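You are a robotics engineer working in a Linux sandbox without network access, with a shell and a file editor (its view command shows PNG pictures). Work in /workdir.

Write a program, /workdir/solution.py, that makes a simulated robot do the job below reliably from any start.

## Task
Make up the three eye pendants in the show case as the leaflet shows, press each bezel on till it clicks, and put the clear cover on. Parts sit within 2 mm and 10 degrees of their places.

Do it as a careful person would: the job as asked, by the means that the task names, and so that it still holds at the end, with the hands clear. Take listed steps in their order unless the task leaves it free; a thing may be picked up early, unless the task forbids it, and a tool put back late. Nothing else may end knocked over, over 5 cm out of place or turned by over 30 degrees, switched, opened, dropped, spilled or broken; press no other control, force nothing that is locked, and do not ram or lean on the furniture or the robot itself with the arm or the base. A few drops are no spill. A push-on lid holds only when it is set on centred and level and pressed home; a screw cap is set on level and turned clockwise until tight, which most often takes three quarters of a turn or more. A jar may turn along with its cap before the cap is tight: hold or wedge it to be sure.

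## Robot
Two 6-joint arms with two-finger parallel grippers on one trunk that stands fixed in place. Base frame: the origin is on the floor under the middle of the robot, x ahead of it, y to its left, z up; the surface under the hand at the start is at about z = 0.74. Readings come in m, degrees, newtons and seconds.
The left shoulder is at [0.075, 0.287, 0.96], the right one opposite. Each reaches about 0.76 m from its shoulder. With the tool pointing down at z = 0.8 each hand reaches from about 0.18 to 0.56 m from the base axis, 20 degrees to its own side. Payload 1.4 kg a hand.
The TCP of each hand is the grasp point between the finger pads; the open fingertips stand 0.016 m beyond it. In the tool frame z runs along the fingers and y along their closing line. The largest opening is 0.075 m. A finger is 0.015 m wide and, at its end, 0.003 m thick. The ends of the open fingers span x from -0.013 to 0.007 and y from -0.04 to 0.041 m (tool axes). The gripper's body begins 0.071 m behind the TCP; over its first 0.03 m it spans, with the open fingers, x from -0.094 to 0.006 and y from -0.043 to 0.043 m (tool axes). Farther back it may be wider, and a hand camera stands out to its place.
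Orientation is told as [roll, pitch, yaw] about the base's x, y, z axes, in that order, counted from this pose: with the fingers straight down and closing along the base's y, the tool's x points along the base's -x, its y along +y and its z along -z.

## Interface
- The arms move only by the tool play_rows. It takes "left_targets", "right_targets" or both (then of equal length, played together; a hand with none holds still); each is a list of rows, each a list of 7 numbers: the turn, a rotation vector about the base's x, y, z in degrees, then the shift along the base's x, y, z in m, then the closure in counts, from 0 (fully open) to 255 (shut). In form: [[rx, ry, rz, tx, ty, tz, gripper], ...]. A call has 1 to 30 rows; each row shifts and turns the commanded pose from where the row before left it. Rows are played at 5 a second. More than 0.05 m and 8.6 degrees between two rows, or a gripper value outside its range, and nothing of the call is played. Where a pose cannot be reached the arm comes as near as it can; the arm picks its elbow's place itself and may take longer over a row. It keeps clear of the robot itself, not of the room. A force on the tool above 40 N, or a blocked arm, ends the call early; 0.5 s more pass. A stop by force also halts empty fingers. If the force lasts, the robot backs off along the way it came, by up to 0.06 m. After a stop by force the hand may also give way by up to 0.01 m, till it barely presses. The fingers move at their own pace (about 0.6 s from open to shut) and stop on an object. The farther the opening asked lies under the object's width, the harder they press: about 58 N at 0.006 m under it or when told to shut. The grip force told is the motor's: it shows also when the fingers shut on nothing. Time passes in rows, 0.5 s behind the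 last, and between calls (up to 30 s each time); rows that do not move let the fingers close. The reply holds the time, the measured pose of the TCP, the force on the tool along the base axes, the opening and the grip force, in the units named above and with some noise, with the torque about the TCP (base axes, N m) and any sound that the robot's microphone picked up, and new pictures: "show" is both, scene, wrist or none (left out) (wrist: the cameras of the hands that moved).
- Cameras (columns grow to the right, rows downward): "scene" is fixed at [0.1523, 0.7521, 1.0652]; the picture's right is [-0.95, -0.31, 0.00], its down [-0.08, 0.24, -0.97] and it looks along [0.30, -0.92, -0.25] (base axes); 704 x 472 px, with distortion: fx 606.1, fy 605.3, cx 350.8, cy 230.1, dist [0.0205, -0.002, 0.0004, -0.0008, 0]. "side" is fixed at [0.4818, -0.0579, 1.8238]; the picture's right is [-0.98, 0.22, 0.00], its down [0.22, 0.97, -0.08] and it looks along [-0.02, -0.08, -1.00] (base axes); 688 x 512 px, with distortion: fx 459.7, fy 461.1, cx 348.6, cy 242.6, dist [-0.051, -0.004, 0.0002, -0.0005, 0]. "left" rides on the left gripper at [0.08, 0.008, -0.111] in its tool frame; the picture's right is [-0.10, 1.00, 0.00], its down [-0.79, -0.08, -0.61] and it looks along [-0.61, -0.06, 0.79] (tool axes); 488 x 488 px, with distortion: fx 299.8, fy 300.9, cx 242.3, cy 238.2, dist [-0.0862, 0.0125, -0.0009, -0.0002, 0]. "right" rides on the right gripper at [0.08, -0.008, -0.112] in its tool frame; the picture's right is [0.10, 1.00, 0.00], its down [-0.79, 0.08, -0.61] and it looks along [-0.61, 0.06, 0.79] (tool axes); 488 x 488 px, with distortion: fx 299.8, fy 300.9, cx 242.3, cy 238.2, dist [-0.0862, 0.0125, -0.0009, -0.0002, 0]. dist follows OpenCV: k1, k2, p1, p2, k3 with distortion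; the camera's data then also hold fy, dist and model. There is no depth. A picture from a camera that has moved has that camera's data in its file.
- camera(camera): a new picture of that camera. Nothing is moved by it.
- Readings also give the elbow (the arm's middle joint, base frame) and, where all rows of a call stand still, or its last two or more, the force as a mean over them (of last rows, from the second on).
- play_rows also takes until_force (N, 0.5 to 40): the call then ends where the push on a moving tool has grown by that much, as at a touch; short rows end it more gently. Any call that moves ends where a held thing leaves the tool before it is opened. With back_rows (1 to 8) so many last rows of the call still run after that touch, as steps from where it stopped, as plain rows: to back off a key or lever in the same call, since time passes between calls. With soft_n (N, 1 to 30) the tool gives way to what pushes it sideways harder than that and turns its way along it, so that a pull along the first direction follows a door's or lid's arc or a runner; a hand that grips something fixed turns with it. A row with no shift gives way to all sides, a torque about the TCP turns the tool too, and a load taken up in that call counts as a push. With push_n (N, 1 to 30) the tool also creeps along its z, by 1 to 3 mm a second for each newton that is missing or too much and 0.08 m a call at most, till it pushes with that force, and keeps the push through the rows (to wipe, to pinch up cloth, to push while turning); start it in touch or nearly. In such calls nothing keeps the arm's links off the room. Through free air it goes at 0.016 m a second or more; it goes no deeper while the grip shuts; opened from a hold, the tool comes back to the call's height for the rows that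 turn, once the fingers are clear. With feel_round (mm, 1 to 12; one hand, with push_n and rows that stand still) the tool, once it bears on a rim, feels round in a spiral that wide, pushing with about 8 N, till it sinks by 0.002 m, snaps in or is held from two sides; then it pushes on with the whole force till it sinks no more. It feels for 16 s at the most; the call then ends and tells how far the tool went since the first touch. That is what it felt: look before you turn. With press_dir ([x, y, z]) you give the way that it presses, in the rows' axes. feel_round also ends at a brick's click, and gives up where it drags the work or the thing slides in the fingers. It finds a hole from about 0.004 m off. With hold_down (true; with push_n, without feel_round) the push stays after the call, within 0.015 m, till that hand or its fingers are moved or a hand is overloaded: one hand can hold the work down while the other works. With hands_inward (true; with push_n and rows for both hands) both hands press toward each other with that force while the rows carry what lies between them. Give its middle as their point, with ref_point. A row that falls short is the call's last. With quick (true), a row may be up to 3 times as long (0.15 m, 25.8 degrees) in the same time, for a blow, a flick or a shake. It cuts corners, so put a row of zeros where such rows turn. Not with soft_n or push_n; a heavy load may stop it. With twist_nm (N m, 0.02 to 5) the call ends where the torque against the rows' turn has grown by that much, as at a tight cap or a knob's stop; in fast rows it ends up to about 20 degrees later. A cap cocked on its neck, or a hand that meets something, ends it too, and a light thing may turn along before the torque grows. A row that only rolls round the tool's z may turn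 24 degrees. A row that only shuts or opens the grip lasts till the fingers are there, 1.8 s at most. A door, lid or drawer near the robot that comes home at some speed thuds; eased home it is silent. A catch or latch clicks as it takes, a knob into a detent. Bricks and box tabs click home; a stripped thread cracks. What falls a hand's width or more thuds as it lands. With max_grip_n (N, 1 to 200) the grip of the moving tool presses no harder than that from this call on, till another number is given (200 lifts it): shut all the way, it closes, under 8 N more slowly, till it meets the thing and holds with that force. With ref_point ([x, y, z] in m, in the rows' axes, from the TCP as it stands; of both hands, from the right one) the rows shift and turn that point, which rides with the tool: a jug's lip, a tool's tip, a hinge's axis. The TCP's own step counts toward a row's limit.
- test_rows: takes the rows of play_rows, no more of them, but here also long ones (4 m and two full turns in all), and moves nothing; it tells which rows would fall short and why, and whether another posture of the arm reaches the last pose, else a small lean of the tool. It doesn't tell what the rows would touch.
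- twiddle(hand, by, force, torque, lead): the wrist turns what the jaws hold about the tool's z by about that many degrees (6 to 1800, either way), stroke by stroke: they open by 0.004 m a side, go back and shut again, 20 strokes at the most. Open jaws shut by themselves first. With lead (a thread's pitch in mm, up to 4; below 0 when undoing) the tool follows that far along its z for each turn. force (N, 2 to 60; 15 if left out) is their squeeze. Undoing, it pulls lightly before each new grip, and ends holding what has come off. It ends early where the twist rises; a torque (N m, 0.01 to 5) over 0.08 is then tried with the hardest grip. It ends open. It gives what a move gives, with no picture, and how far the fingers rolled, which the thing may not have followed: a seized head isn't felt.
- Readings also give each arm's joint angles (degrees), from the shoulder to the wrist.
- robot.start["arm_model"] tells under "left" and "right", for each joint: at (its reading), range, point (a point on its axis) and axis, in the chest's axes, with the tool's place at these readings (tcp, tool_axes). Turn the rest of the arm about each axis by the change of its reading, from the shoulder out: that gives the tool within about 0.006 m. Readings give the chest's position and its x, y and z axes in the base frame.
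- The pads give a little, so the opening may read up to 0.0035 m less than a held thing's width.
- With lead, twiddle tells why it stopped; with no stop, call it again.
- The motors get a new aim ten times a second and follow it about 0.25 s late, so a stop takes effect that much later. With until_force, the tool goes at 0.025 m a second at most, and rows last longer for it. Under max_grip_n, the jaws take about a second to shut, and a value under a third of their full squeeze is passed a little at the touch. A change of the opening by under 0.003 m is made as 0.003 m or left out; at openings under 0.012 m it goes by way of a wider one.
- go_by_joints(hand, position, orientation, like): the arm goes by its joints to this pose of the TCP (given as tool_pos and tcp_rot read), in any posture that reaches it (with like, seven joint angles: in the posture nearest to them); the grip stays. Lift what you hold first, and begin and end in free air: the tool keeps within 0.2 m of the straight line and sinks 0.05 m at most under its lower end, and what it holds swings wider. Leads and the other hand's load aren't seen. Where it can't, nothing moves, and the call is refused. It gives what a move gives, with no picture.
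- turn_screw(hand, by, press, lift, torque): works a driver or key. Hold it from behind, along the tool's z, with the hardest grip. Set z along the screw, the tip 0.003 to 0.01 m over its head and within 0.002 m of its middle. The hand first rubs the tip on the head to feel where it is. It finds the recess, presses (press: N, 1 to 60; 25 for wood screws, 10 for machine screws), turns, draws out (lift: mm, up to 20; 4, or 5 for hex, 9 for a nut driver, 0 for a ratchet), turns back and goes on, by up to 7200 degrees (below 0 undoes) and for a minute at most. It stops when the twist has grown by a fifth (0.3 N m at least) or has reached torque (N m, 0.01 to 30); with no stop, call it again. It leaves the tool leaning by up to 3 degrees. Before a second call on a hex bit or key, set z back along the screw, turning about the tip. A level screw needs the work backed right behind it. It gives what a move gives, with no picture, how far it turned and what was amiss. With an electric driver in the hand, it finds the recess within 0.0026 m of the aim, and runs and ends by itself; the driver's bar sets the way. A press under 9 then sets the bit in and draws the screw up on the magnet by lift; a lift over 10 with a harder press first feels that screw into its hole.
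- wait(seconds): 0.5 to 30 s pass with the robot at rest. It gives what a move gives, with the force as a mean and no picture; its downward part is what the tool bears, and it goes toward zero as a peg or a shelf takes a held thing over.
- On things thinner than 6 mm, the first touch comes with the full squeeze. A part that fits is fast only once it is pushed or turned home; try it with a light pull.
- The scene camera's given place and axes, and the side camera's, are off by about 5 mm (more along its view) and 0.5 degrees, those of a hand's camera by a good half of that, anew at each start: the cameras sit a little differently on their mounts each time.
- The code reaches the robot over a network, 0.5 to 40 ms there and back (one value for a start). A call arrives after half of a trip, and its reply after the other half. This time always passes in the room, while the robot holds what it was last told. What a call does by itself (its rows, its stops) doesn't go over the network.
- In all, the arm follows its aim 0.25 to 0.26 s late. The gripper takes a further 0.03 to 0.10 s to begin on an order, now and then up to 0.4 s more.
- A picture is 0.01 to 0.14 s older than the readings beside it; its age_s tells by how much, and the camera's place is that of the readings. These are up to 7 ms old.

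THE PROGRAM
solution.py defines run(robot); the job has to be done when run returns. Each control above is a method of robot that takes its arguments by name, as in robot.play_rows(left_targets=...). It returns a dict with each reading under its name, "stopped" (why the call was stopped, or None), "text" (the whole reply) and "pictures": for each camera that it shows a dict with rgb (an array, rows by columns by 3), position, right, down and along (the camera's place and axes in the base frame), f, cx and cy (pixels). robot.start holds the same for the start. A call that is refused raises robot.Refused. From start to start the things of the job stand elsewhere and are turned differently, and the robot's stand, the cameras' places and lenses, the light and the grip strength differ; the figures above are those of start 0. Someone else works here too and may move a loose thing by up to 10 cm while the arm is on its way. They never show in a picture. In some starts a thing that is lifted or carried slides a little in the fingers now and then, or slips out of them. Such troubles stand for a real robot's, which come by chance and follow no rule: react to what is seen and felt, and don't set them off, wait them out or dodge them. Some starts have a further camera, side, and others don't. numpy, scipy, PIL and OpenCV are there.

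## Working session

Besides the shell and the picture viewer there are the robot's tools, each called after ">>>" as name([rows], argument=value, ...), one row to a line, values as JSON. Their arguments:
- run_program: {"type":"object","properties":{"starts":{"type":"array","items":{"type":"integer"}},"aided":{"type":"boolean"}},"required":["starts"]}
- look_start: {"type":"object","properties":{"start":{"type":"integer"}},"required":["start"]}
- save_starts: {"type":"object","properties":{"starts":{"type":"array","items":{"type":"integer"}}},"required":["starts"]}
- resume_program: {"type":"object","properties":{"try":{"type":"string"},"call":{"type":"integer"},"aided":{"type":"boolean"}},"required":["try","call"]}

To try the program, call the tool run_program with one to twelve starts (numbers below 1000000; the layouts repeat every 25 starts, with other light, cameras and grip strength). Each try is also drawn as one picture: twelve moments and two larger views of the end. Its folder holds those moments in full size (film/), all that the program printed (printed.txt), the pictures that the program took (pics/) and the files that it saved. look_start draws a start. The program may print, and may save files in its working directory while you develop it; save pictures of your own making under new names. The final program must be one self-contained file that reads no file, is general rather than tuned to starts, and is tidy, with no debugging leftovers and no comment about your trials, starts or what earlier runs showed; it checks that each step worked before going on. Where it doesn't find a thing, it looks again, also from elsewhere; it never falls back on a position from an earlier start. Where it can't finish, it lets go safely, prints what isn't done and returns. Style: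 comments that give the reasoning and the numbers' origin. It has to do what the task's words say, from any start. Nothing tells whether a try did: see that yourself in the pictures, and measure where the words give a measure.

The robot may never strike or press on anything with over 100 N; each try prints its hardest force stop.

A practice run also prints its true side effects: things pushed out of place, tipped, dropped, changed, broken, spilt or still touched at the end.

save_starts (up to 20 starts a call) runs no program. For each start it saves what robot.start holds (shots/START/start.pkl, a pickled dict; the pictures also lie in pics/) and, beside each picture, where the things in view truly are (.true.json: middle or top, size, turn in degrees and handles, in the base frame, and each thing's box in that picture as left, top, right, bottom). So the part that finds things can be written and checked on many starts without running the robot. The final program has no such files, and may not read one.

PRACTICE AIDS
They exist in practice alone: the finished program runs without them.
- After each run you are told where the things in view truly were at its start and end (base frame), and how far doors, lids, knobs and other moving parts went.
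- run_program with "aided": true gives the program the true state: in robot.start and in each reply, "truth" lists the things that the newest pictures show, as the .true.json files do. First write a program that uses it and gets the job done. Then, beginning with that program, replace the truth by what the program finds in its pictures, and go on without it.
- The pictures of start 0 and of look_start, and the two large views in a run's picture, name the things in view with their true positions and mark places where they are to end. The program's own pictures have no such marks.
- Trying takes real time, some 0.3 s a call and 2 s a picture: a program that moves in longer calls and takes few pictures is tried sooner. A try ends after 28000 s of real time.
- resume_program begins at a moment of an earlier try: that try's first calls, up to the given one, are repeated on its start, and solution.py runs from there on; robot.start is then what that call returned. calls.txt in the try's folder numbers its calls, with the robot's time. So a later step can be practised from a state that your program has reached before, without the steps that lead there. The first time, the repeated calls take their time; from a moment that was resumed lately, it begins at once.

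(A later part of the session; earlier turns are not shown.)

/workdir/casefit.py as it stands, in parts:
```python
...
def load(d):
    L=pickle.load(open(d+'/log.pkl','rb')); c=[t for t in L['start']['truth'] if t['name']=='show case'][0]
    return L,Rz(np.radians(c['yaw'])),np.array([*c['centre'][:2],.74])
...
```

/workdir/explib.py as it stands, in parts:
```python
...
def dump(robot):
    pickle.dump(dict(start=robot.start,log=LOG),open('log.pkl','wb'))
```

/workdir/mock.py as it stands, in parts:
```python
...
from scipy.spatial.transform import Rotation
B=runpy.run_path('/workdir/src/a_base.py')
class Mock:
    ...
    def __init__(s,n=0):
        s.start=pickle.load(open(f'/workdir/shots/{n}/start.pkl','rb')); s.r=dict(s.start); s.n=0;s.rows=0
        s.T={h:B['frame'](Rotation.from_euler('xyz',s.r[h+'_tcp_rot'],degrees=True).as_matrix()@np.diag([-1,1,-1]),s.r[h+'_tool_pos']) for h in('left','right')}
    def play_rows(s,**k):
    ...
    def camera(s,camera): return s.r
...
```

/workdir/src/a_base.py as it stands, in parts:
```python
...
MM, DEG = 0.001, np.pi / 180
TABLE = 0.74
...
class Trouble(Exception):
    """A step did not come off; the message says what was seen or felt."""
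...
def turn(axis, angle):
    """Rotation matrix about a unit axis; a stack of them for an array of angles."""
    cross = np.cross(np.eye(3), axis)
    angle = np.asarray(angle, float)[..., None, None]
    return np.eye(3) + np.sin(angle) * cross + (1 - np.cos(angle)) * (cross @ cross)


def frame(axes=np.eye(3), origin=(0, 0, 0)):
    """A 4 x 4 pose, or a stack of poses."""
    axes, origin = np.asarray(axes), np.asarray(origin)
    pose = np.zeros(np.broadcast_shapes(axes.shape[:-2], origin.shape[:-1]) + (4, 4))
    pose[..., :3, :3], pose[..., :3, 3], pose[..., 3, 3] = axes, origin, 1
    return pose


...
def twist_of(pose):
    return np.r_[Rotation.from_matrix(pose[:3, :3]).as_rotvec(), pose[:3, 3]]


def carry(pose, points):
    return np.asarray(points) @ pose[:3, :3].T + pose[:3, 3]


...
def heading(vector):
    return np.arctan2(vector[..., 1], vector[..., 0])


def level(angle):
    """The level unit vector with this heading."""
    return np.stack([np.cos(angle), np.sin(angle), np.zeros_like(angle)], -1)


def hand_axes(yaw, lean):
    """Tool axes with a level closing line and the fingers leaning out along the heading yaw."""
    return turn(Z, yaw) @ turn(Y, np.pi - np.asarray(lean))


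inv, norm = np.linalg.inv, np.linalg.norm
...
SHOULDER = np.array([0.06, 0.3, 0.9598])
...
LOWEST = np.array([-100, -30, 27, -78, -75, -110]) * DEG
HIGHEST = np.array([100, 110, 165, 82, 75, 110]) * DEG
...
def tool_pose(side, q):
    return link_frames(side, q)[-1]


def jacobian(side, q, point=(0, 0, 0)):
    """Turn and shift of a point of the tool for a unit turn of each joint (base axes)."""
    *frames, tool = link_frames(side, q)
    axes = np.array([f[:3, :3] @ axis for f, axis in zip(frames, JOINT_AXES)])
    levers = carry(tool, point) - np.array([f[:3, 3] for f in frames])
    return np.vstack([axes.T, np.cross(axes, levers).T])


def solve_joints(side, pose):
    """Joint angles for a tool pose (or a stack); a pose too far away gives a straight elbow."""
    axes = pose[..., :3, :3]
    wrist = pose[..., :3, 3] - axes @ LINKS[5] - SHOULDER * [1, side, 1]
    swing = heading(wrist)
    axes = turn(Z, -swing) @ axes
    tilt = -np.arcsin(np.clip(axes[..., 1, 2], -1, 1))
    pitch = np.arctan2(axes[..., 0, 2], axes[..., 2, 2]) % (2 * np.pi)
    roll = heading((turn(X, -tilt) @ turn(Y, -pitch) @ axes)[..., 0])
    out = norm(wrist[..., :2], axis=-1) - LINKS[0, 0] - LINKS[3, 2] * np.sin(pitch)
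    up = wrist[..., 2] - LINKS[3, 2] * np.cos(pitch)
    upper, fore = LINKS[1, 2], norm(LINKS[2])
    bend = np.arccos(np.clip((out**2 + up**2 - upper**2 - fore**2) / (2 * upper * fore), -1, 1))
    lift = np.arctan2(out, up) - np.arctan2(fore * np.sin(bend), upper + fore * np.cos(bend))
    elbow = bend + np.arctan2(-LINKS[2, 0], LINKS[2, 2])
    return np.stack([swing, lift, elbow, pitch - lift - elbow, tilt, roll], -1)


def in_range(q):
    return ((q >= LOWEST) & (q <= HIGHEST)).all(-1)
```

>>> run_program(starts=[0,1,4], aided=true)

```text
start 0: the program ran to its end; ended at 384 s after 171 calls; force stops 0; side effects: none; picture: runs/011_start0/film.png
truly, at the start (base frame, m): show case middle [0.56, -0.04, 0.755], turned -82.0 degrees; locket back middle [0.564, -0.315, 0.744], turned -163.0 degrees; locket eye middle [0.418, -0.084, 0.746], turned -24.0 degrees; locket back middle [0.358, -0.172, 0.744], turned 165.0 degrees; locket eye middle [0.378, 0.284, 0.75], turned 85.0 degrees; locket back middle [0.413, -0.406, 0.744], turned -103.0 degrees; locket eye middle [0.381, 0.073, 0.746], turned 158.0 degrees; case cover middle [0.575, 0.21, 0.766], turned -75.0 degrees; snap bezel middle [0.703, -0.366, 0.745], turned -13.0 degrees; snap bezel middle [0.586, -0.192, 0.745], turned 145.0 degrees; snap bezel middle [0.505, -0.467, 0.745], turned -143.0 degrees; drying board middle [0.424, 0.198, 0.747], turned -82.0 degrees
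truly, at the end (base frame, m): show case middle [0.56, -0.04, 0.755], turned -82.0 degrees; locket back middle [0.564, -0.315, 0.744], turned -163.0 degrees; locket eye middle [0.418, -0.084, 0.746], turned -24.0 degrees; locket back middle [0.358, -0.172, 0.744], turned 165.0 degrees; locket eye middle [0.378, 0.284, 0.75], turned 85.0 degrees; locket back middle [0.413, -0.406, 0.744], turned -103.0 degrees; locket eye middle [0.381, 0.073, 0.746], turned 158.0 degrees; case cover middle [0.575, 0.21, 0.766], turned -75.0 degrees; snap bezel middle [0.703, -0.366, 0.745], turned -13.0 degrees; snap bezel middle [0.586, -0.192, 0.745], turned 145.0 degrees; snap bezel middle [0.505, -0.467, 0.745], turned -143.0 degrees; leaflet middle [0.791, -0.108, 0.873], turned -86.0 degrees; drying board middle [0.424, 0.198, 0.747], turned -82.0 degrees

start 1: the program ran to its end; ended at 386 s after 171 calls; force stops 0; side effects: none; picture: runs/011_start1/film.png
truly, at the start (base frame, m): show case middle [0.563, -0.002, 0.755], turned -88.0 degrees; locket back middle [0.363, -0.212, 0.744], turned 84.0 degrees; locket eye middle [0.588, 0.269, 0.746], turned -84.0 degrees; locket back middle [0.599, -0.244, 0.744], turned 87.0 degrees; locket eye middle [0.452, 0.139, 0.746], turned -128.0 degrees; locket back middle [0.461, 0.021, 0.744], turned -108.0 degrees; locket eye middle [0.37, 0.068, 0.746], turned 81.0 degrees; case cover middle [0.643, 0.374, 0.766], turned -20.0 degrees; snap bezel middle [0.511, -0.159, 0.745], turned 132.0 degrees; snap bezel middle [0.481, -0.241, 0.745], turned 22.0 degrees; snap bezel middle [0.385, -0.086, 0.745], turned 148.0 degrees; drying board middle [0.46, 0.285, 0.747], turned -90.0 degrees; clay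 horn middle [0.45, 0.53, 0.76], turned -90.0 degrees; clay horn middle [0.508, 0.53, 0.76], turned -90.0 degrees
truly, at the end (base frame, m): show case middle [0.563, -0.002, 0.755], turned -88.0 degrees; locket back middle [0.363, -0.212, 0.744], turned 84.0 degrees; locket eye middle [0.588, 0.269, 0.746], turned -84.0 degrees; locket back middle [0.599, -0.244, 0.744], turned 87.0 degrees; locket eye middle [0.452, 0.139, 0.746], turned -128.0 degrees; locket back middle [0.461, 0.021, 0.744], turned -108.0 degrees; locket eye middle [0.37, 0.068, 0.746], turned 81.0 degrees; case cover middle [0.643, 0.374, 0.766], turned -20.0 degrees; snap bezel middle [0.511, -0.159, 0.745], turned 132.0 degrees; snap bezel middle [0.481, -0.241, 0.745], turned 22.0 degrees; snap bezel middle [0.385, -0.086, 0.745], turned 148.0 degrees; drying board middle [0.46, 0.285, 0.747], turned -90.0 degrees; clay horn middle [0.45, 0.53, 0.76], turned -90.0 degrees; leaflet middle [0.761, 0.029, 0.873], turned -85.0 degrees; clay horn middle [0.508, 0.53, 0.76], turned -90.0 degrees

start 4: the program ran to its end; ended at 385 s after 171 calls; force stops 0; side effects: none; picture: runs/011_start4/film.png
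truly, at the start (base frame, m): show case middle [0.597, 0.033, 0.755], turned -112.0 degrees; locket back middle [0.37, -0.084, 0.744], turned 176.0 degrees; locket eye middle [0.359, 0.243, 0.751], turned 53.0 degrees; locket back middle [0.631, -0.173, 0.744], turned -16.0 degrees; locket eye middle [0.402, 0.046, 0.746], turned -1.0 degrees; locket back middle [0.428, -0.006, 0.744], turned -56.0 degrees; locket eye middle [0.645, 0.28, 0.746], turned 129.0 degrees; case cover middle [0.637, 0.412, 0.766], turned -147.0 degrees; snap bezel middle [0.432, -0.28, 0.745], turned 105.0 degrees; snap bezel middle [0.525, -0.176, 0.745], turned 3.0 degrees; snap bezel middle [0.563, -0.292, 0.745], turned 175.0 degrees; drying board middle [0.436, 0.299, 0.747], turned -122.0 degrees
truly, at the end (base frame, m): show case middle [0.597, 0.033, 0.755], turned -112.0 degrees; locket back middle [0.37, -0.084, 0.744], turned 176.0 degrees; locket eye middle [0.359, 0.243, 0.751], turned 53.0 degrees; locket back middle [0.631, -0.173, 0.744], turned -16.0 degrees; locket eye middle [0.402, 0.046, 0.746], turned -1.0 degrees; locket back middle [0.428, -0.006, 0.744], turned -56.0 degrees; locket eye middle [0.645, 0.28, 0.746], turned 129.0 degrees; case cover middle [0.637, 0.412, 0.766], turned -147.0 degrees; snap bezel middle [0.432, -0.28, 0.745], turned 105.0 degrees; snap bezel middle [0.525, -0.176, 0.745], turned 3.0 degrees; snap bezel middle [0.563, -0.292, 0.745], turned 175.0 degrees; drying board middle [0.436, 0.299, 0.747], turned -122.0 degrees
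```

```bash
cd /workdir && cat > an7.py <<'E'
import pickle,sys
sys.path.insert(0,'src')
from a_base import *
np.set_printoptions(precision=2,suppress=True,linewidth=170)
D={s:pickle.load(open(f'runs/011_start{s}/log.pkl','rb')) for s in(0,1,4)}
def land(qs,err):
    J=jacobian(-1,qs,[.006,0,.016])[3:]; d=J@err; e=d-J[:,1]*d[2]/J[2,1]; return np.r_[e[:2],d[2]]*1e3
for r in(.33,.48,.62):
    for var in range(7):
        E=[e for s in D for e in D[s] if e[0]==r and e[1]==var and e[2]>=2]; C=[e for s in D for e in D[s] if e[0]==r and e[1]==var and e[2]==-1]
        L=np.array([land(e[3],e[4]) for e in E]); Q=np.degrees([e[4] for e in E])
        print(r,var,'rms rad/tan/z',np.sqrt((L**2).mean(0)),'q',np.sqrt((Q**2).mean(0)),'creep',np.abs([land(e[3],e[4]) for e in C]).max(0))
for s in D:
    for r in(.33,.48,.62): print(s,r,[np.degrees(np.mean([e[5] for e in D[s] if e[0]==r and e[1]==v and e[2]>=0],0)) for v in(0,2)])
E
python an7.py
```

```text
0.33 0 rms rad/tan/z [1.49 0.84 1.61] q [0.15 0.33 0.25 0.25 0.15 0.21] creep [0.21 0.1  0.12]
0.33 1 rms rad/tan/z [1.17 0.75 0.82] q [0.14 0.18 0.25 0.27 0.12 0.17] creep [0.19 0.2  0.12]
0.33 2 rms rad/tan/z [1.17 0.7  0.79] q [0.12 0.13 0.15 0.14 0.13 0.13] creep [0.19 0.09 0.11]
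0.33 3 rms rad/tan/z [1.18 0.96 0.62] q [0.17 0.23 0.37 0.26 0.08 0.19] creep [0.03 0.42 0.12]
0.33 4 rms rad/tan/z [0.94 0.59 0.18] q [0.1  0.03 0.03 0.22 0.14 0.11] creep [0.08 0.11 0.1 ]
0.33 5 rms rad/tan/z [0.91 0.38 0.17] q [0.09 0.02 0.03 0.2  0.12 0.16] creep [0.05 0.44 0.18]
0.33 6 rms rad/tan/z [1.15 0.48 0.93] q [0.08 0.05 0.23 0.2  0.1  0.1 ] creep [0.16 0.53 0.18]
0.48 0 rms rad/tan/z [1.38 1.08 2.11] q [0.14 0.28 0.44 0.27 0.14 0.18] creep [0.23 0.14 0.37]
0.48 1 rms rad/tan/z [1.35 0.85 1.48] q [0.1  0.35 0.49 0.33 0.11 0.11] creep [0.07 0.34 0.18]
0.48 2 rms rad/tan/z [1.05 0.73 0.56] q [0.11 0.21 0.36 0.23 0.15 0.09] creep [0.29 0.32 0.27]
0.48 3 rms rad/tan/z [1.08 0.99 1.44] q [0.11 0.24 0.35 0.28 0.12 0.14] creep [0.58 0.36 1.14]
0.48 4 rms rad/tan/z [0.78 0.61 0.35] q [0.08 0.03 0.13 0.26 0.14 0.11] creep [0.78 0.79 0.8 ]
0.48 5 rms rad/tan/z [0.74 0.55 0.31] q [0.05 0.03 0.06 0.19 0.17 0.11] creep [0.09 0.16 0.19]
0.48 6 rms rad/tan/z [0.93 0.6  1.09] q [0.08 0.05 0.26 0.23 0.13 0.16] creep [0.15 0.08 0.26]
0.62 0 rms rad/tan/z [1.07 0.84 2.41] q [0.08 0.39 0.86 0.59 0.11 0.11] creep [0.06 0.2  0.27]
0.62 1 rms rad/tan/z [1.2  1.15 1.96] q [0.1  0.37 0.79 0.53 0.16 0.09] creep [0.54 0.21 2.32]
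0.62 2 rms rad/tan/z [1.19 1.16 3.06] q [0.11 0.31 0.83 0.42 0.14 0.12] creep [0.47 0.28 1.01]
0.62 3 rms rad/tan/z [1.62 1.37 2.32] q [0.14 0.64 1.09 0.53 0.12 0.2 ] creep [0.19 0.35 0.52]
0.62 4 rms rad/tan/z [1.3  0.57 2.96] q [0.04 0.14 0.5  0.4  0.14 0.09] creep [0.05 0.18 0.18]
0.62 5 rms rad/tan/z [1.18 0.84 3.69] q [0.07 0.11 0.62 0.37 0.11 0.1 ] creep [0.23 0.1  0.39]
0.62 6 rms rad/tan/z [1.   0.74 2.81] q [0.08 0.19 0.6  0.38 0.14 0.12] creep [1.94 0.13 6.43]
0 0.33 [array([0.16, 0.67, 0.38, 0.33, 0.34, 0.29]), array([0.3 , 0.7 , 0.26, 0.31, 0.44, 0.37])]
0 0.48 [array([ 0.44,  1.43, -0.23,  0.53,  0.44,  0.48]), array([ 0.46,  1.12, -0.14,  0.48,  0.44,  0.5 ])]
0 0.62 [array([0.55, 1.08, 0.64, 0.01, 0.5 , 0.58]), array([ 0.53,  1.25, -0.13,  0.34,  0.47,  0.62])]
1 0.33 [array([0.24, 0.66, 0.51, 0.29, 0.47, 0.36]), array([0.3 , 0.59, 0.5 , 0.21, 0.46, 0.4 ])]
1 0.48 [array([0.42, 1.04, 0.3 , 0.46, 0.56, 0.55]), array([0.48, 0.95, 0.17, 0.41, 0.55, 0.51])]
1 0.62 [array([ 0.5 ,  1.55, -0.61,  0.91,  0.61,  0.56]), array([0.42, 0.89, 0.18, 0.37, 0.49, 0.6 ])]
4 0.33 [array([0.21, 0.83, 0.37, 0.28, 0.21, 0.4 ]), array([0.19, 0.55, 0.42, 0.23, 0.21, 0.17])]
4 0.48 [array([0.35, 0.79, 0.85, 0.1 , 0.35, 0.46]), array([0.28, 0.76, 0.44, 0.26, 0.31, 0.38])]
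4 0.62 [array([0.5 , 1.07, 0.33, 0.22, 0.44, 0.47]), array([0.45, 1.  , 0.31, 0.34, 0.48, 0.53])]
```

```bash
cd /workdir && cat >> an7.py <<'E'
print()
for s,r,var in((0,.33,5),(1,.48,5),(4,.48,2),(0,.62,5)):
    q0=[e for e in D[s] if e[0]==r and e[1]==var][0][3]
    for e in D[s]:
        if e[0]==r and e[1]==var: print(e[2],'q',np.degrees(e[3]+e[4]-q0),'lag',np.degrees(e[5]))
E
python an7.py | tail -32
```

```text
0 q [ 0.01 -0.02  0.02 -0.16  0.1  -0.02] lag [-0.04  0.08 -0.04  0.56  0.3   0.42]
1 q [ 0.08 -0.04 -0.01  0.65 -0.07 -0.34] lag [-0.1   0.1  -0.01  0.41  0.39  0.25]
2 q [ 0.08 -0.    0.04 -0.12  0.13 -0.33] lag [-0.11  0.06 -0.07  0.77  0.46  0.52]
3 q [ 0.01 -0.02  0.09 -0.36  0.4   0.18] lag [-0.04  0.08 -0.11  0.57  0.28  0.45]
4 q [ 0.1  -0.05  0.11 -0.13 -0.49 -0.33] lag [-0.13  0.11 -0.13  0.42  0.25  0.43]
5 q [-0.13 -0.04  0.16  0.29  0.31 -0.2 ] lag [ 0.11  0.1  -0.18  0.01  0.38  0.56]
6 q [-0.06 -0.06  0.16 -0.53  0.06 -0.33] lag [ 0.04  0.12 -0.19  0.43  0.36  0.71]
-1 q [-0.14 -0.02  0.14 -0.53  0.05 -0.33] lag [ 0.12  0.07 -0.17  0.02 -0.03  0.3 ]
0 q [-0.13  0.03 -0.04 -0.2  -0.35 -0.17] lag [ 0.2   0.02 -0.2   0.6   0.75  0.57]
1 q [-0.14 -0.03  0.   -0.08  0.05 -0.15] lag [ 0.21  0.08 -0.24  0.56  0.82  0.67]
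2 q [-0.02  0.01 -0.01 -0.17  0.25  0.12] lag [ 0.1   0.05 -0.23  0.63  0.46  0.48]
3 q [-0.03 -0.    0.07 -0.58  0.36  0.25] lag [ 0.1   0.06 -0.31  0.99  0.49  0.5 ]
4 q [-0.03  0.02  0.07  0.22 -0.05  0.45] lag [ 0.1   0.03 -0.32  0.57  0.39  0.59]
5 q [-0.09  0.02  0.07  0.22 -0.43 -0.14] lag [ 0.16  0.04 -0.32  0.45  0.54  0.5 ]
6 q [-0.    0.03  0.04 -0.12  0.24 -0.14] lag [ 0.08  0.03 -0.28  0.66  0.28  0.56]
-1 q [-0.01  0.03  0.04 -0.13  0.24 -0.14] lag [ 0.09  0.03 -0.28  0.26 -0.12  0.16]
0 q [-0.05  0.28 -0.11  0.3   0.08 -0.03] lag [0.25 0.62 0.61 0.1  0.32 0.43]
1 q [-0.26 -0.46  0.16  0.1  -0.12 -0.01] lag [0.31 0.74 0.47 0.17 0.42 0.48]
2 q [ 0.07 -0.18  0.09 -0.17  0.18  0.08] lag [0.33 0.53 0.63 0.49 0.47 0.37]
3 q [ 0.29 -0.64  0.5   0.43  0.26  0.18] lag [0.29 0.8  0.37 0.27 0.26 0.32]
4 q [-0.31  0.14 -0.03  0.6   0.06  0.18] lag [0.28 0.76 0.45 0.17 0.23 0.39]
5 q [-0.15 -0.48  0.47  0.41  0.09 -0.64] lag [0.31 1.01 0.23 0.33 0.3  0.4 ]
6 q [-0.08 -0.18  0.17  0.41  0.49  0.06] lag [0.18 0.86 0.31 0.32 0.18 0.27]
-1 q [-0.12 -0.22  0.18  0.4   0.47  0.06] lag [ 0.03 -0.01 -0.2  -0.07 -0.2  -0.12]
0 q [-0.04  0.18 -0.59  0.36 -0.3  -0.38] lag [ 0.31 -0.2  -0.25  0.04  0.7   0.78]
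1 q [-0.11 -0.06 -0.59 -0.48 -0.09 -0.09] lag [ 0.37  0.03 -0.25  0.4   0.66  0.87]
2 q [-0.01  0.1  -1.09 -0.06  0.21 -0.09] lag [ 0.28 -0.13  0.25  0.02  0.58  0.75]
3 q [-0.    0.08 -0.83 -0.09  0.13 -0.37] lag [ 0.27 -0.1  -0.01  0.12  0.74  0.82]
4 q [-0.02  0.03 -0.07 -0.74  0.02 -0.07] lag [ 0.28 -0.05 -0.78  0.59  0.65  0.79]
5 q [ 0.02  0.09 -0.54  0.2  -0.19 -0.08] lag [ 0.25 -0.12 -0.31  0.2   0.69  0.8 ]
6 q [ 0.03 -0.03 -0.39 -0.04 -0.    0.02] lag [ 0.24  0.01 -0.45  0.19  0.49  0.7 ]
-1 q [ 0.04 -0.06 -0.41 -0.04 -0.01  0.02] lag [ 0.23  0.04 -0.44 -0.21  0.09  0.3 ]
```

```bash
cd /workdir && df -h . | tail -1; du -sh runs shots
python - <<'E'
s=open('src/a_base.py').read()
s=s.replace('''    """Joint angles for a tool pose (or a stack); a pose too far away gives a straight elbow."""''','''    """Joint angles for a tool pose or a stack of them.

    A pose too far away gives the nearest one, with the elbow just outside its range.
    """''')
s=s.replace('''    bend = np.arccos(np.clip((out**2 + up**2 - upper**2 - fore**2) / (2 * upper * fore), -1, 1))
''','''    cosine = (out**2 + up**2 - upper**2 - fore**2) / (2 * upper * fore)
    bend = np.arccos(np.clip(cosine, -1, np.cos(13 * DEG)))
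''')
open('src/a_base.py','w').write(s)
E
cat > src/b_arm.py <<'E'
# ---------------------------------------------------------------- moving an arm

# A joint comes to rest short of its aim by about this much, whichever way it went.
FRICTION = np.array([0.35, 0.9, 0.45, 0.4, 0.42, 0.45]) * DEG
# Torque for a radian between aim and joint, from pressing the fingertips on the table.
STIFFNESS = np.array([80, 76, 80, 19, 15, 12.])
WIDEST = 0.075
# The fingertips' corner on the camera's side (tool frame): their lowest point when they lean out.
TIP = np.array([0.006, 0, 0.016])


def hand_outline(opening):
    """Points on the outside of the fingers, the gripper's body and the camera (tool frame)."""
    points = []
    for up in np.array([0, 4, 9, 16, 25, 36, 50, 67]) * MM:
        # A finger is a wedge: 10 mm by 3 mm at its end, and wider on the side away from the camera.
        for x in np.linspace(TIP[0], -0.004 - 0.95 * up - 6 * up**2, 3 + int(up / 0.012)):
            for y in (opening / 2, opening / 2 + 0.003 + 0.3 * up):
                points += [(x, y, TIP[2] - up), (x, -y, TIP[2] - up)]
    for x, z in ((0.097, -0.098), (0.111, -0.116), (0.063, -0.124)):
        points += [(x, y, z) for y in (-0.03, -0.01, 0.01, 0.03)]
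    return np.array(points)


class Arm:
    """One arm, steered joint by joint.

    Friction holds each joint anywhere within a band round its aim. So the aims are kept as joint
    angles, each is set beyond its goal by the friction, and the rows are worked out from them.
    """

    def __init__(self, robot, name):
        self.robot, self.name = robot, name
        self.side = 1 if name == "left" else -1
        self.closure = 0
        self.read(robot.start)
        self.aim = self.q.copy()
        self.sag = np.zeros(6)      # middle of the friction band, learnt from each move's end
        self.heard = ""

    def read(self, reply):
        """Take in a reply. Joint angles and tool pose are both rounded; together they are finer."""
        def told(what):
            return np.array(reply[f"{self.name}_{what}"], float)

        mirror = np.where([1, 0, 0, 0, 1, 1], -self.side, 1)
        q = (np.delete(told("joint angles"), 2) - [0, 0, 0, 0, 90, 0]) * DEG * mirror
        axes = Rotation.from_euler("xyz", told("tcp_rot"), degrees=True).as_matrix() @ turn(Y, np.pi)
        own = tool_pose(self.side, q)
        miss = np.r_[twist_of(frame(axes) @ inv(own))[:3], told("tool_pos") - own[:3, 3]]
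        weight = 1 / np.repeat([0.06 * DEG, 0.1 * MM, 0.035 * DEG], [3, 3, 6])
        system = np.vstack([jacobian(self.side, q), np.eye(6)]) * weight[:, None]
        self.q = q + np.linalg.lstsq(system, np.r_[miss, np.zeros(6)] * weight, rcond=None)[0]
        self.force, self.moment = told("wrist_force"), told("moment")
        self.opening, self.squeeze = float(told("gripper_width")), float(told("grasp_force"))

    def rows_to(self, aim):
        """Rows that take the aim there on a straight line in joint space, within a row's limits."""
        for count in range(1, 200):
            poses = [tool_pose(self.side, q) for q in np.linspace(self.aim, aim, count + 1)]
            rows = np.array([[*twist_of(b @ inv(a))[:3] / DEG, *(b - a)[:3, 3], self.closure]
                             for a, b in zip(poses, poses[1:])])
            if norm(rows[:, :3], axis=1).max() < 8 and norm(rows[:, 3:6], axis=1).max() < 0.04:
                break
        self.aim = np.array(aim)
        return rows.tolist()

    def play(self, aims, **options):
        rows = [row for aim in aims for row in self.rows_to(aim)]
        self.heard = ""
        for first in range(0, len(rows), 30):
            reply = self.robot.play_rows(**{f"{self.name}_targets": rows[first:first + 30]}, **options)
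            self.read(reply)
            self.heard += reply["text"]
            if reply["stopped"] or "out of reach" in reply["text"]:
                # The rest of the rows is lost, so the aim is taken from what the motors bear.
                load = jacobian(self.side, self.q).T @ np.r_[self.moment, self.force]
                self.aim, self.sag = self.q - load / STIFFNESS, np.zeros(6)
                raise Trouble(f"the {self.name} arm was stopped: {reply['stopped'] or 'out of reach'}")

    def follow(self, path):
        """Go through these joint angles in free air, and rest in the middle of the friction band."""
        path = np.array([self.q, *path])
        way = np.clip(np.diff(path, axis=0) / (0.3 * DEG), -1, 1)
        aims = path[1:] + self.sag + way * FRICTION
        self.play([*aims, aims[-1], path[-1] + self.sag])
        self.sag += 0.6 * np.clip(path[-1] - self.q, -DEG, DEG) * np.abs(way[-1])

    def raised(self, q, height):
        """The posture with the tool this much higher, or the nearest that the joints allow."""
        pose = frame(origin=height * Z) @ tool_pose(self.side, q)
        return np.clip(solve_joints(self.side, pose), LOWEST, HIGHEST)

    def lowest(self, q):
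        return carry(tool_pose(self.side, q), hand_outline(self.opening))[:, 2].min()

    def upward(self, q, floor):
        """A path straight up from a posture till all of the hand is above the floor."""
        short = floor - self.lowest(q)
        steps = int(np.ceil(short / 0.02))
        return [self.raised(q, short * (k + 1) / steps) for k in range(steps)]

    def travel(self, goal, floor=TABLE + 0.085):
        """Up, across and down to a posture. The default floor clears the cover's knob by 3 cm."""
        up, down = self.upward(self.q, floor), self.upward(goal, floor)
        start, end = (up or [self.q])[-1], (down or [goal])[-1]
        across = np.linspace(start, end, int(np.abs(end - start).max() / (6 * DEG)) + 2)[1:]
        for q in across[:-1]:
            while self.lowest(q) < floor - 0.01:
                q[1] -= 0.5 * DEG
        self.follow([*up, *across, *down[-2::-1], *([goal] if down else [])])

    def posture(self, bearing, reach, height, lean):
        """Joint angles with the tool this far out; a positive bearing is toward the other arm."""
        yaw = -self.side * bearing
        origin = SHOULDER * [1, self.side, 0] + reach * level(yaw) + height * Z
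        return np.clip(solve_joints(self.side, frame(hand_axes(yaw, lean), origin)), LOWEST, HIGHEST)

    def park(self):
        """Out of the other arm's way."""
        self.travel(self.posture(-12 * DEG, 0.26, 0.97, 0))

    def grip(self, opening, force=None):
        self.closure = int(round(np.clip(255 * (1 - opening / WIDEST), 0, 255)))
        self.play([self.aim], **({"max_grip_n": force} if force else {}))


E
cat > dev_log.py <<'E'


# ---- development only
import pickle, time
NOTES = []
class Logged:
    def __init__(s, robot):
        s.robot, s.start, s.Refused, s.calls = robot, robot.start, robot.Refused, []
    def __getattr__(s, name):
        def call(**k):
            r = getattr(s.robot, name)(**k)
            s.calls.append((name, k, {**r, 'pictures': {c: {a: b for a, b in p.items() if a != 'rgb'} for c, p in r.get('pictures', {}).items()}}))
            return r
        return call
def dbg(*a, **k):
    NOTES.append((len(ROBOT.calls) if ROBOT else 0, a, k))
    if a:
        with np.printoptions(precision=2, suppress=True, linewidth=200):
            print(len(ROBOT.calls) if ROBOT else 0, *[round(float(x), 2) if isinstance(x, (float, np.floating)) else x for x in a], file=OUT, flush=True)
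ROBOT = None
OUT = None
_run = run
def run(robot):
    global ROBOT, OUT
    ROBOT = Logged(robot); OUT = open('out.txt', 'w'); t = time.process_time()
    try: _run(ROBOT)
    finally:
        dbg('cpu', time.process_time() - t)
        pickle.dump(dict(start={**robot.start, 'pictures': {c: {a: b for a, b in p.items() if a != 'rgb'} for c, p in robot.start['pictures'].items()}}, calls=ROBOT.calls, notes=NOTES), open('log.pkl', 'wb'))
E
cat > e8.py <<'E'
def run(robot):
    arms=[Arm(robot,n) for n in('left','right')]
    for a in arms: a.park()
    case=[t for t in robot.start['truth'] if t['name']=='show case'][0]; P=np.array(case['centre'])+[0,0,.01]
    for a in arms:
        for b,r,z,l in((-12,.30,.97,0),(-12,.46,.96,12),(-10,.54,.94,28),(24,.54,.94,28),(28,.46,.96,12),(32,.30,.97,0)):
            a.travel(a.posture(b*DEG,r,z,l*DEG)); robot.camera(camera=a.name); dbg('survey',a.name,q=a.q)
        az=heading(P-SHOULDER*[1,a.side,1])
        psi,lean,dist=[g.ravel() for g in np.meshgrid(np.arange(-60,61,10)*DEG,np.arange(-10,46,5)*DEG,[.2,.24,.28])]
        A=hand_axes(az+psi,lean); d=np.array([-np.sin(16*DEG),0,np.cos(16*DEG)])
        O=P-np.einsum('nij,nj->ni',A,dist[:,None]*d+[.08,0,-.111]); Q=solve_joints(a.side,frame(A,O)); ok=in_range(Q)&(O[:,2]>.835)
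        for wp,wl in((0,0),(-50,20),(50,20)):
            k=np.argmin(((psi/DEG-wp)/2)**2+(lean/DEG-wl)**2+(dist-.2)*2000+1e6*~ok)
            a.travel(Q[k]); robot.camera(camera=a.name); dbg('case',a.name,psi[k]/DEG,lean[k]/DEG,dist[k],ok[k],q=a.q)
        a.park()
E
cat src/a_base.py src/b_arm.py e8.py dev_log.py > solution.py; python - <<'E'
import re
s=open('/workdir/mock.py').read()
s=s.replace("s.r=dict(s.start); s.n=0","s.start['truth']=[t for f in glob.glob(f'/workdir/shots/{n}/pics/*side.true.json') for t in json.load(open(f))]; s.r=dict(s.start); s.n=0").replace("import pickle,","import glob,json,pickle,")
open('/workdir/mock.py','w').write(s)
E
python mock.py 0 2 14 20 22; cat tmp/out.txt
```

```text
/dev/vda        252G  2.1G   80G   3% /
400M	runs
293M	shots
2 cpu 0.05Traceback (most recent call last):
  File "/workdir/mock.py", line 29, in <module>
    m=Mock(int(n)); runpy.run_path('/workdir/solution.py')['run'](m); print('calls',m.n,'rows',m.rows)
                    ~~~~~~~~~~~~~~~~~~~~~~~~~~~~~~~~~~~~~~~~~~~~~^^^
  File "/workdir/solution.py", line 292, in run
    try: _run(ROBOT)
         ~~~~^^^^^^^
  File "/workdir/solution.py", line 255, in run
    case=[t for t in robot.start['truth'] if t['name']=='show case'][0]; P=np.array(case['centre'])+[0,0,.01]
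                                             ~^^^^^^^^
TypeError: string indices must be integers, not 'str'
```

```bash
cd /workdir && python -c "
import json,glob
d=json.load(open(glob.glob('shots/0/pics/*side.true.json')[0])); print(d.keys()); print(str(d)[:600])"; sed -i "s/for t in json.load(open(f))\]/for t in json.load(open(f))['things']]/" mock.py; python mock.py 0 2 14 20 22; cat tmp/out.txt; python - <<'E'
import pickle
for f in('runs/005_start5','runs/005_start9','runs/005_start21'):
    print([t['name'] for t in pickle.load(open('/workdir/'+f+'/log.pkl','rb'))['start']['truth']][:3])
E
```

```text
dict_keys(['time_s', 'things'])
{'time_s': 0.0, 'things': [{'name': 'show case', 'centre': [0.56, -0.04, 0.755], 'size': [0.192, 0.086, 0.03], 'yaw': -82.0, 'tilt': 0, 'foot_top_z': [0.74, 0.77], 'box': [285, 251, 348, 341]}, {'name': 'locket back', 'centre': [0.564, -0.315, 0.744], 'size': [0.039, 0.048, 0.009], 'yaw': -163.0, 'tilt': 0, 'foot_top_z': [0.74, 0.749], 'box': [283, 174, 300, 193]}, {'name': 'locket eye', 'centre': [0.418, -0.084, 0.746], 'size': [0.03, 0.03, 0.012], 'yaw': -24.0, 'tilt': 0, 'foot_top_z': [0.74, 0.752], 'box': [366, 258, 378, 270]}, {'name': 'locket back', 'centre': [0.358, -0.172, 0.744], 'siz
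calls 22 rows 227
calls 22 rows 228
calls 22 rows 229
calls 22 rows 225
calls 22 rows 224
4 survey left
6 survey left
8 survey left
10 survey left
12 survey left
14 survey left
16 case left 0.0 25.0 0.24 True
18 case left -30.0 30.0 0.2 True
20 case left 30.0 30.0 0.2 True
23 survey right
25 survey right
27 survey right
29 survey right
31 survey right
33 survey right
35 case right 0.0 25.0 0.2 True
37 case right -40.0 30.0 0.2 True
39 case right 40.0 30.0 0.2 True
40 cpu 0.23
['show case', 'locket back', 'locket eye']
['show case', 'locket back', 'locket eye']
['show case', 'locket back', 'locket eye']
```

```bash
cd /workdir && sed -i "s/case=\[t for t in robot.start\['truth'\] if t\['name'\]=='show case'\]\[0\]/case=([t for t in robot.start['truth'] if t['name']=='show case']+[dict(centre=[.5,0,.755])])[0]/" e8.py && cat src/a_base.py src/b_arm.py e8.py dev_log.py > solution.py && python mock.py 19
```

```text
calls 22 rows 239
```

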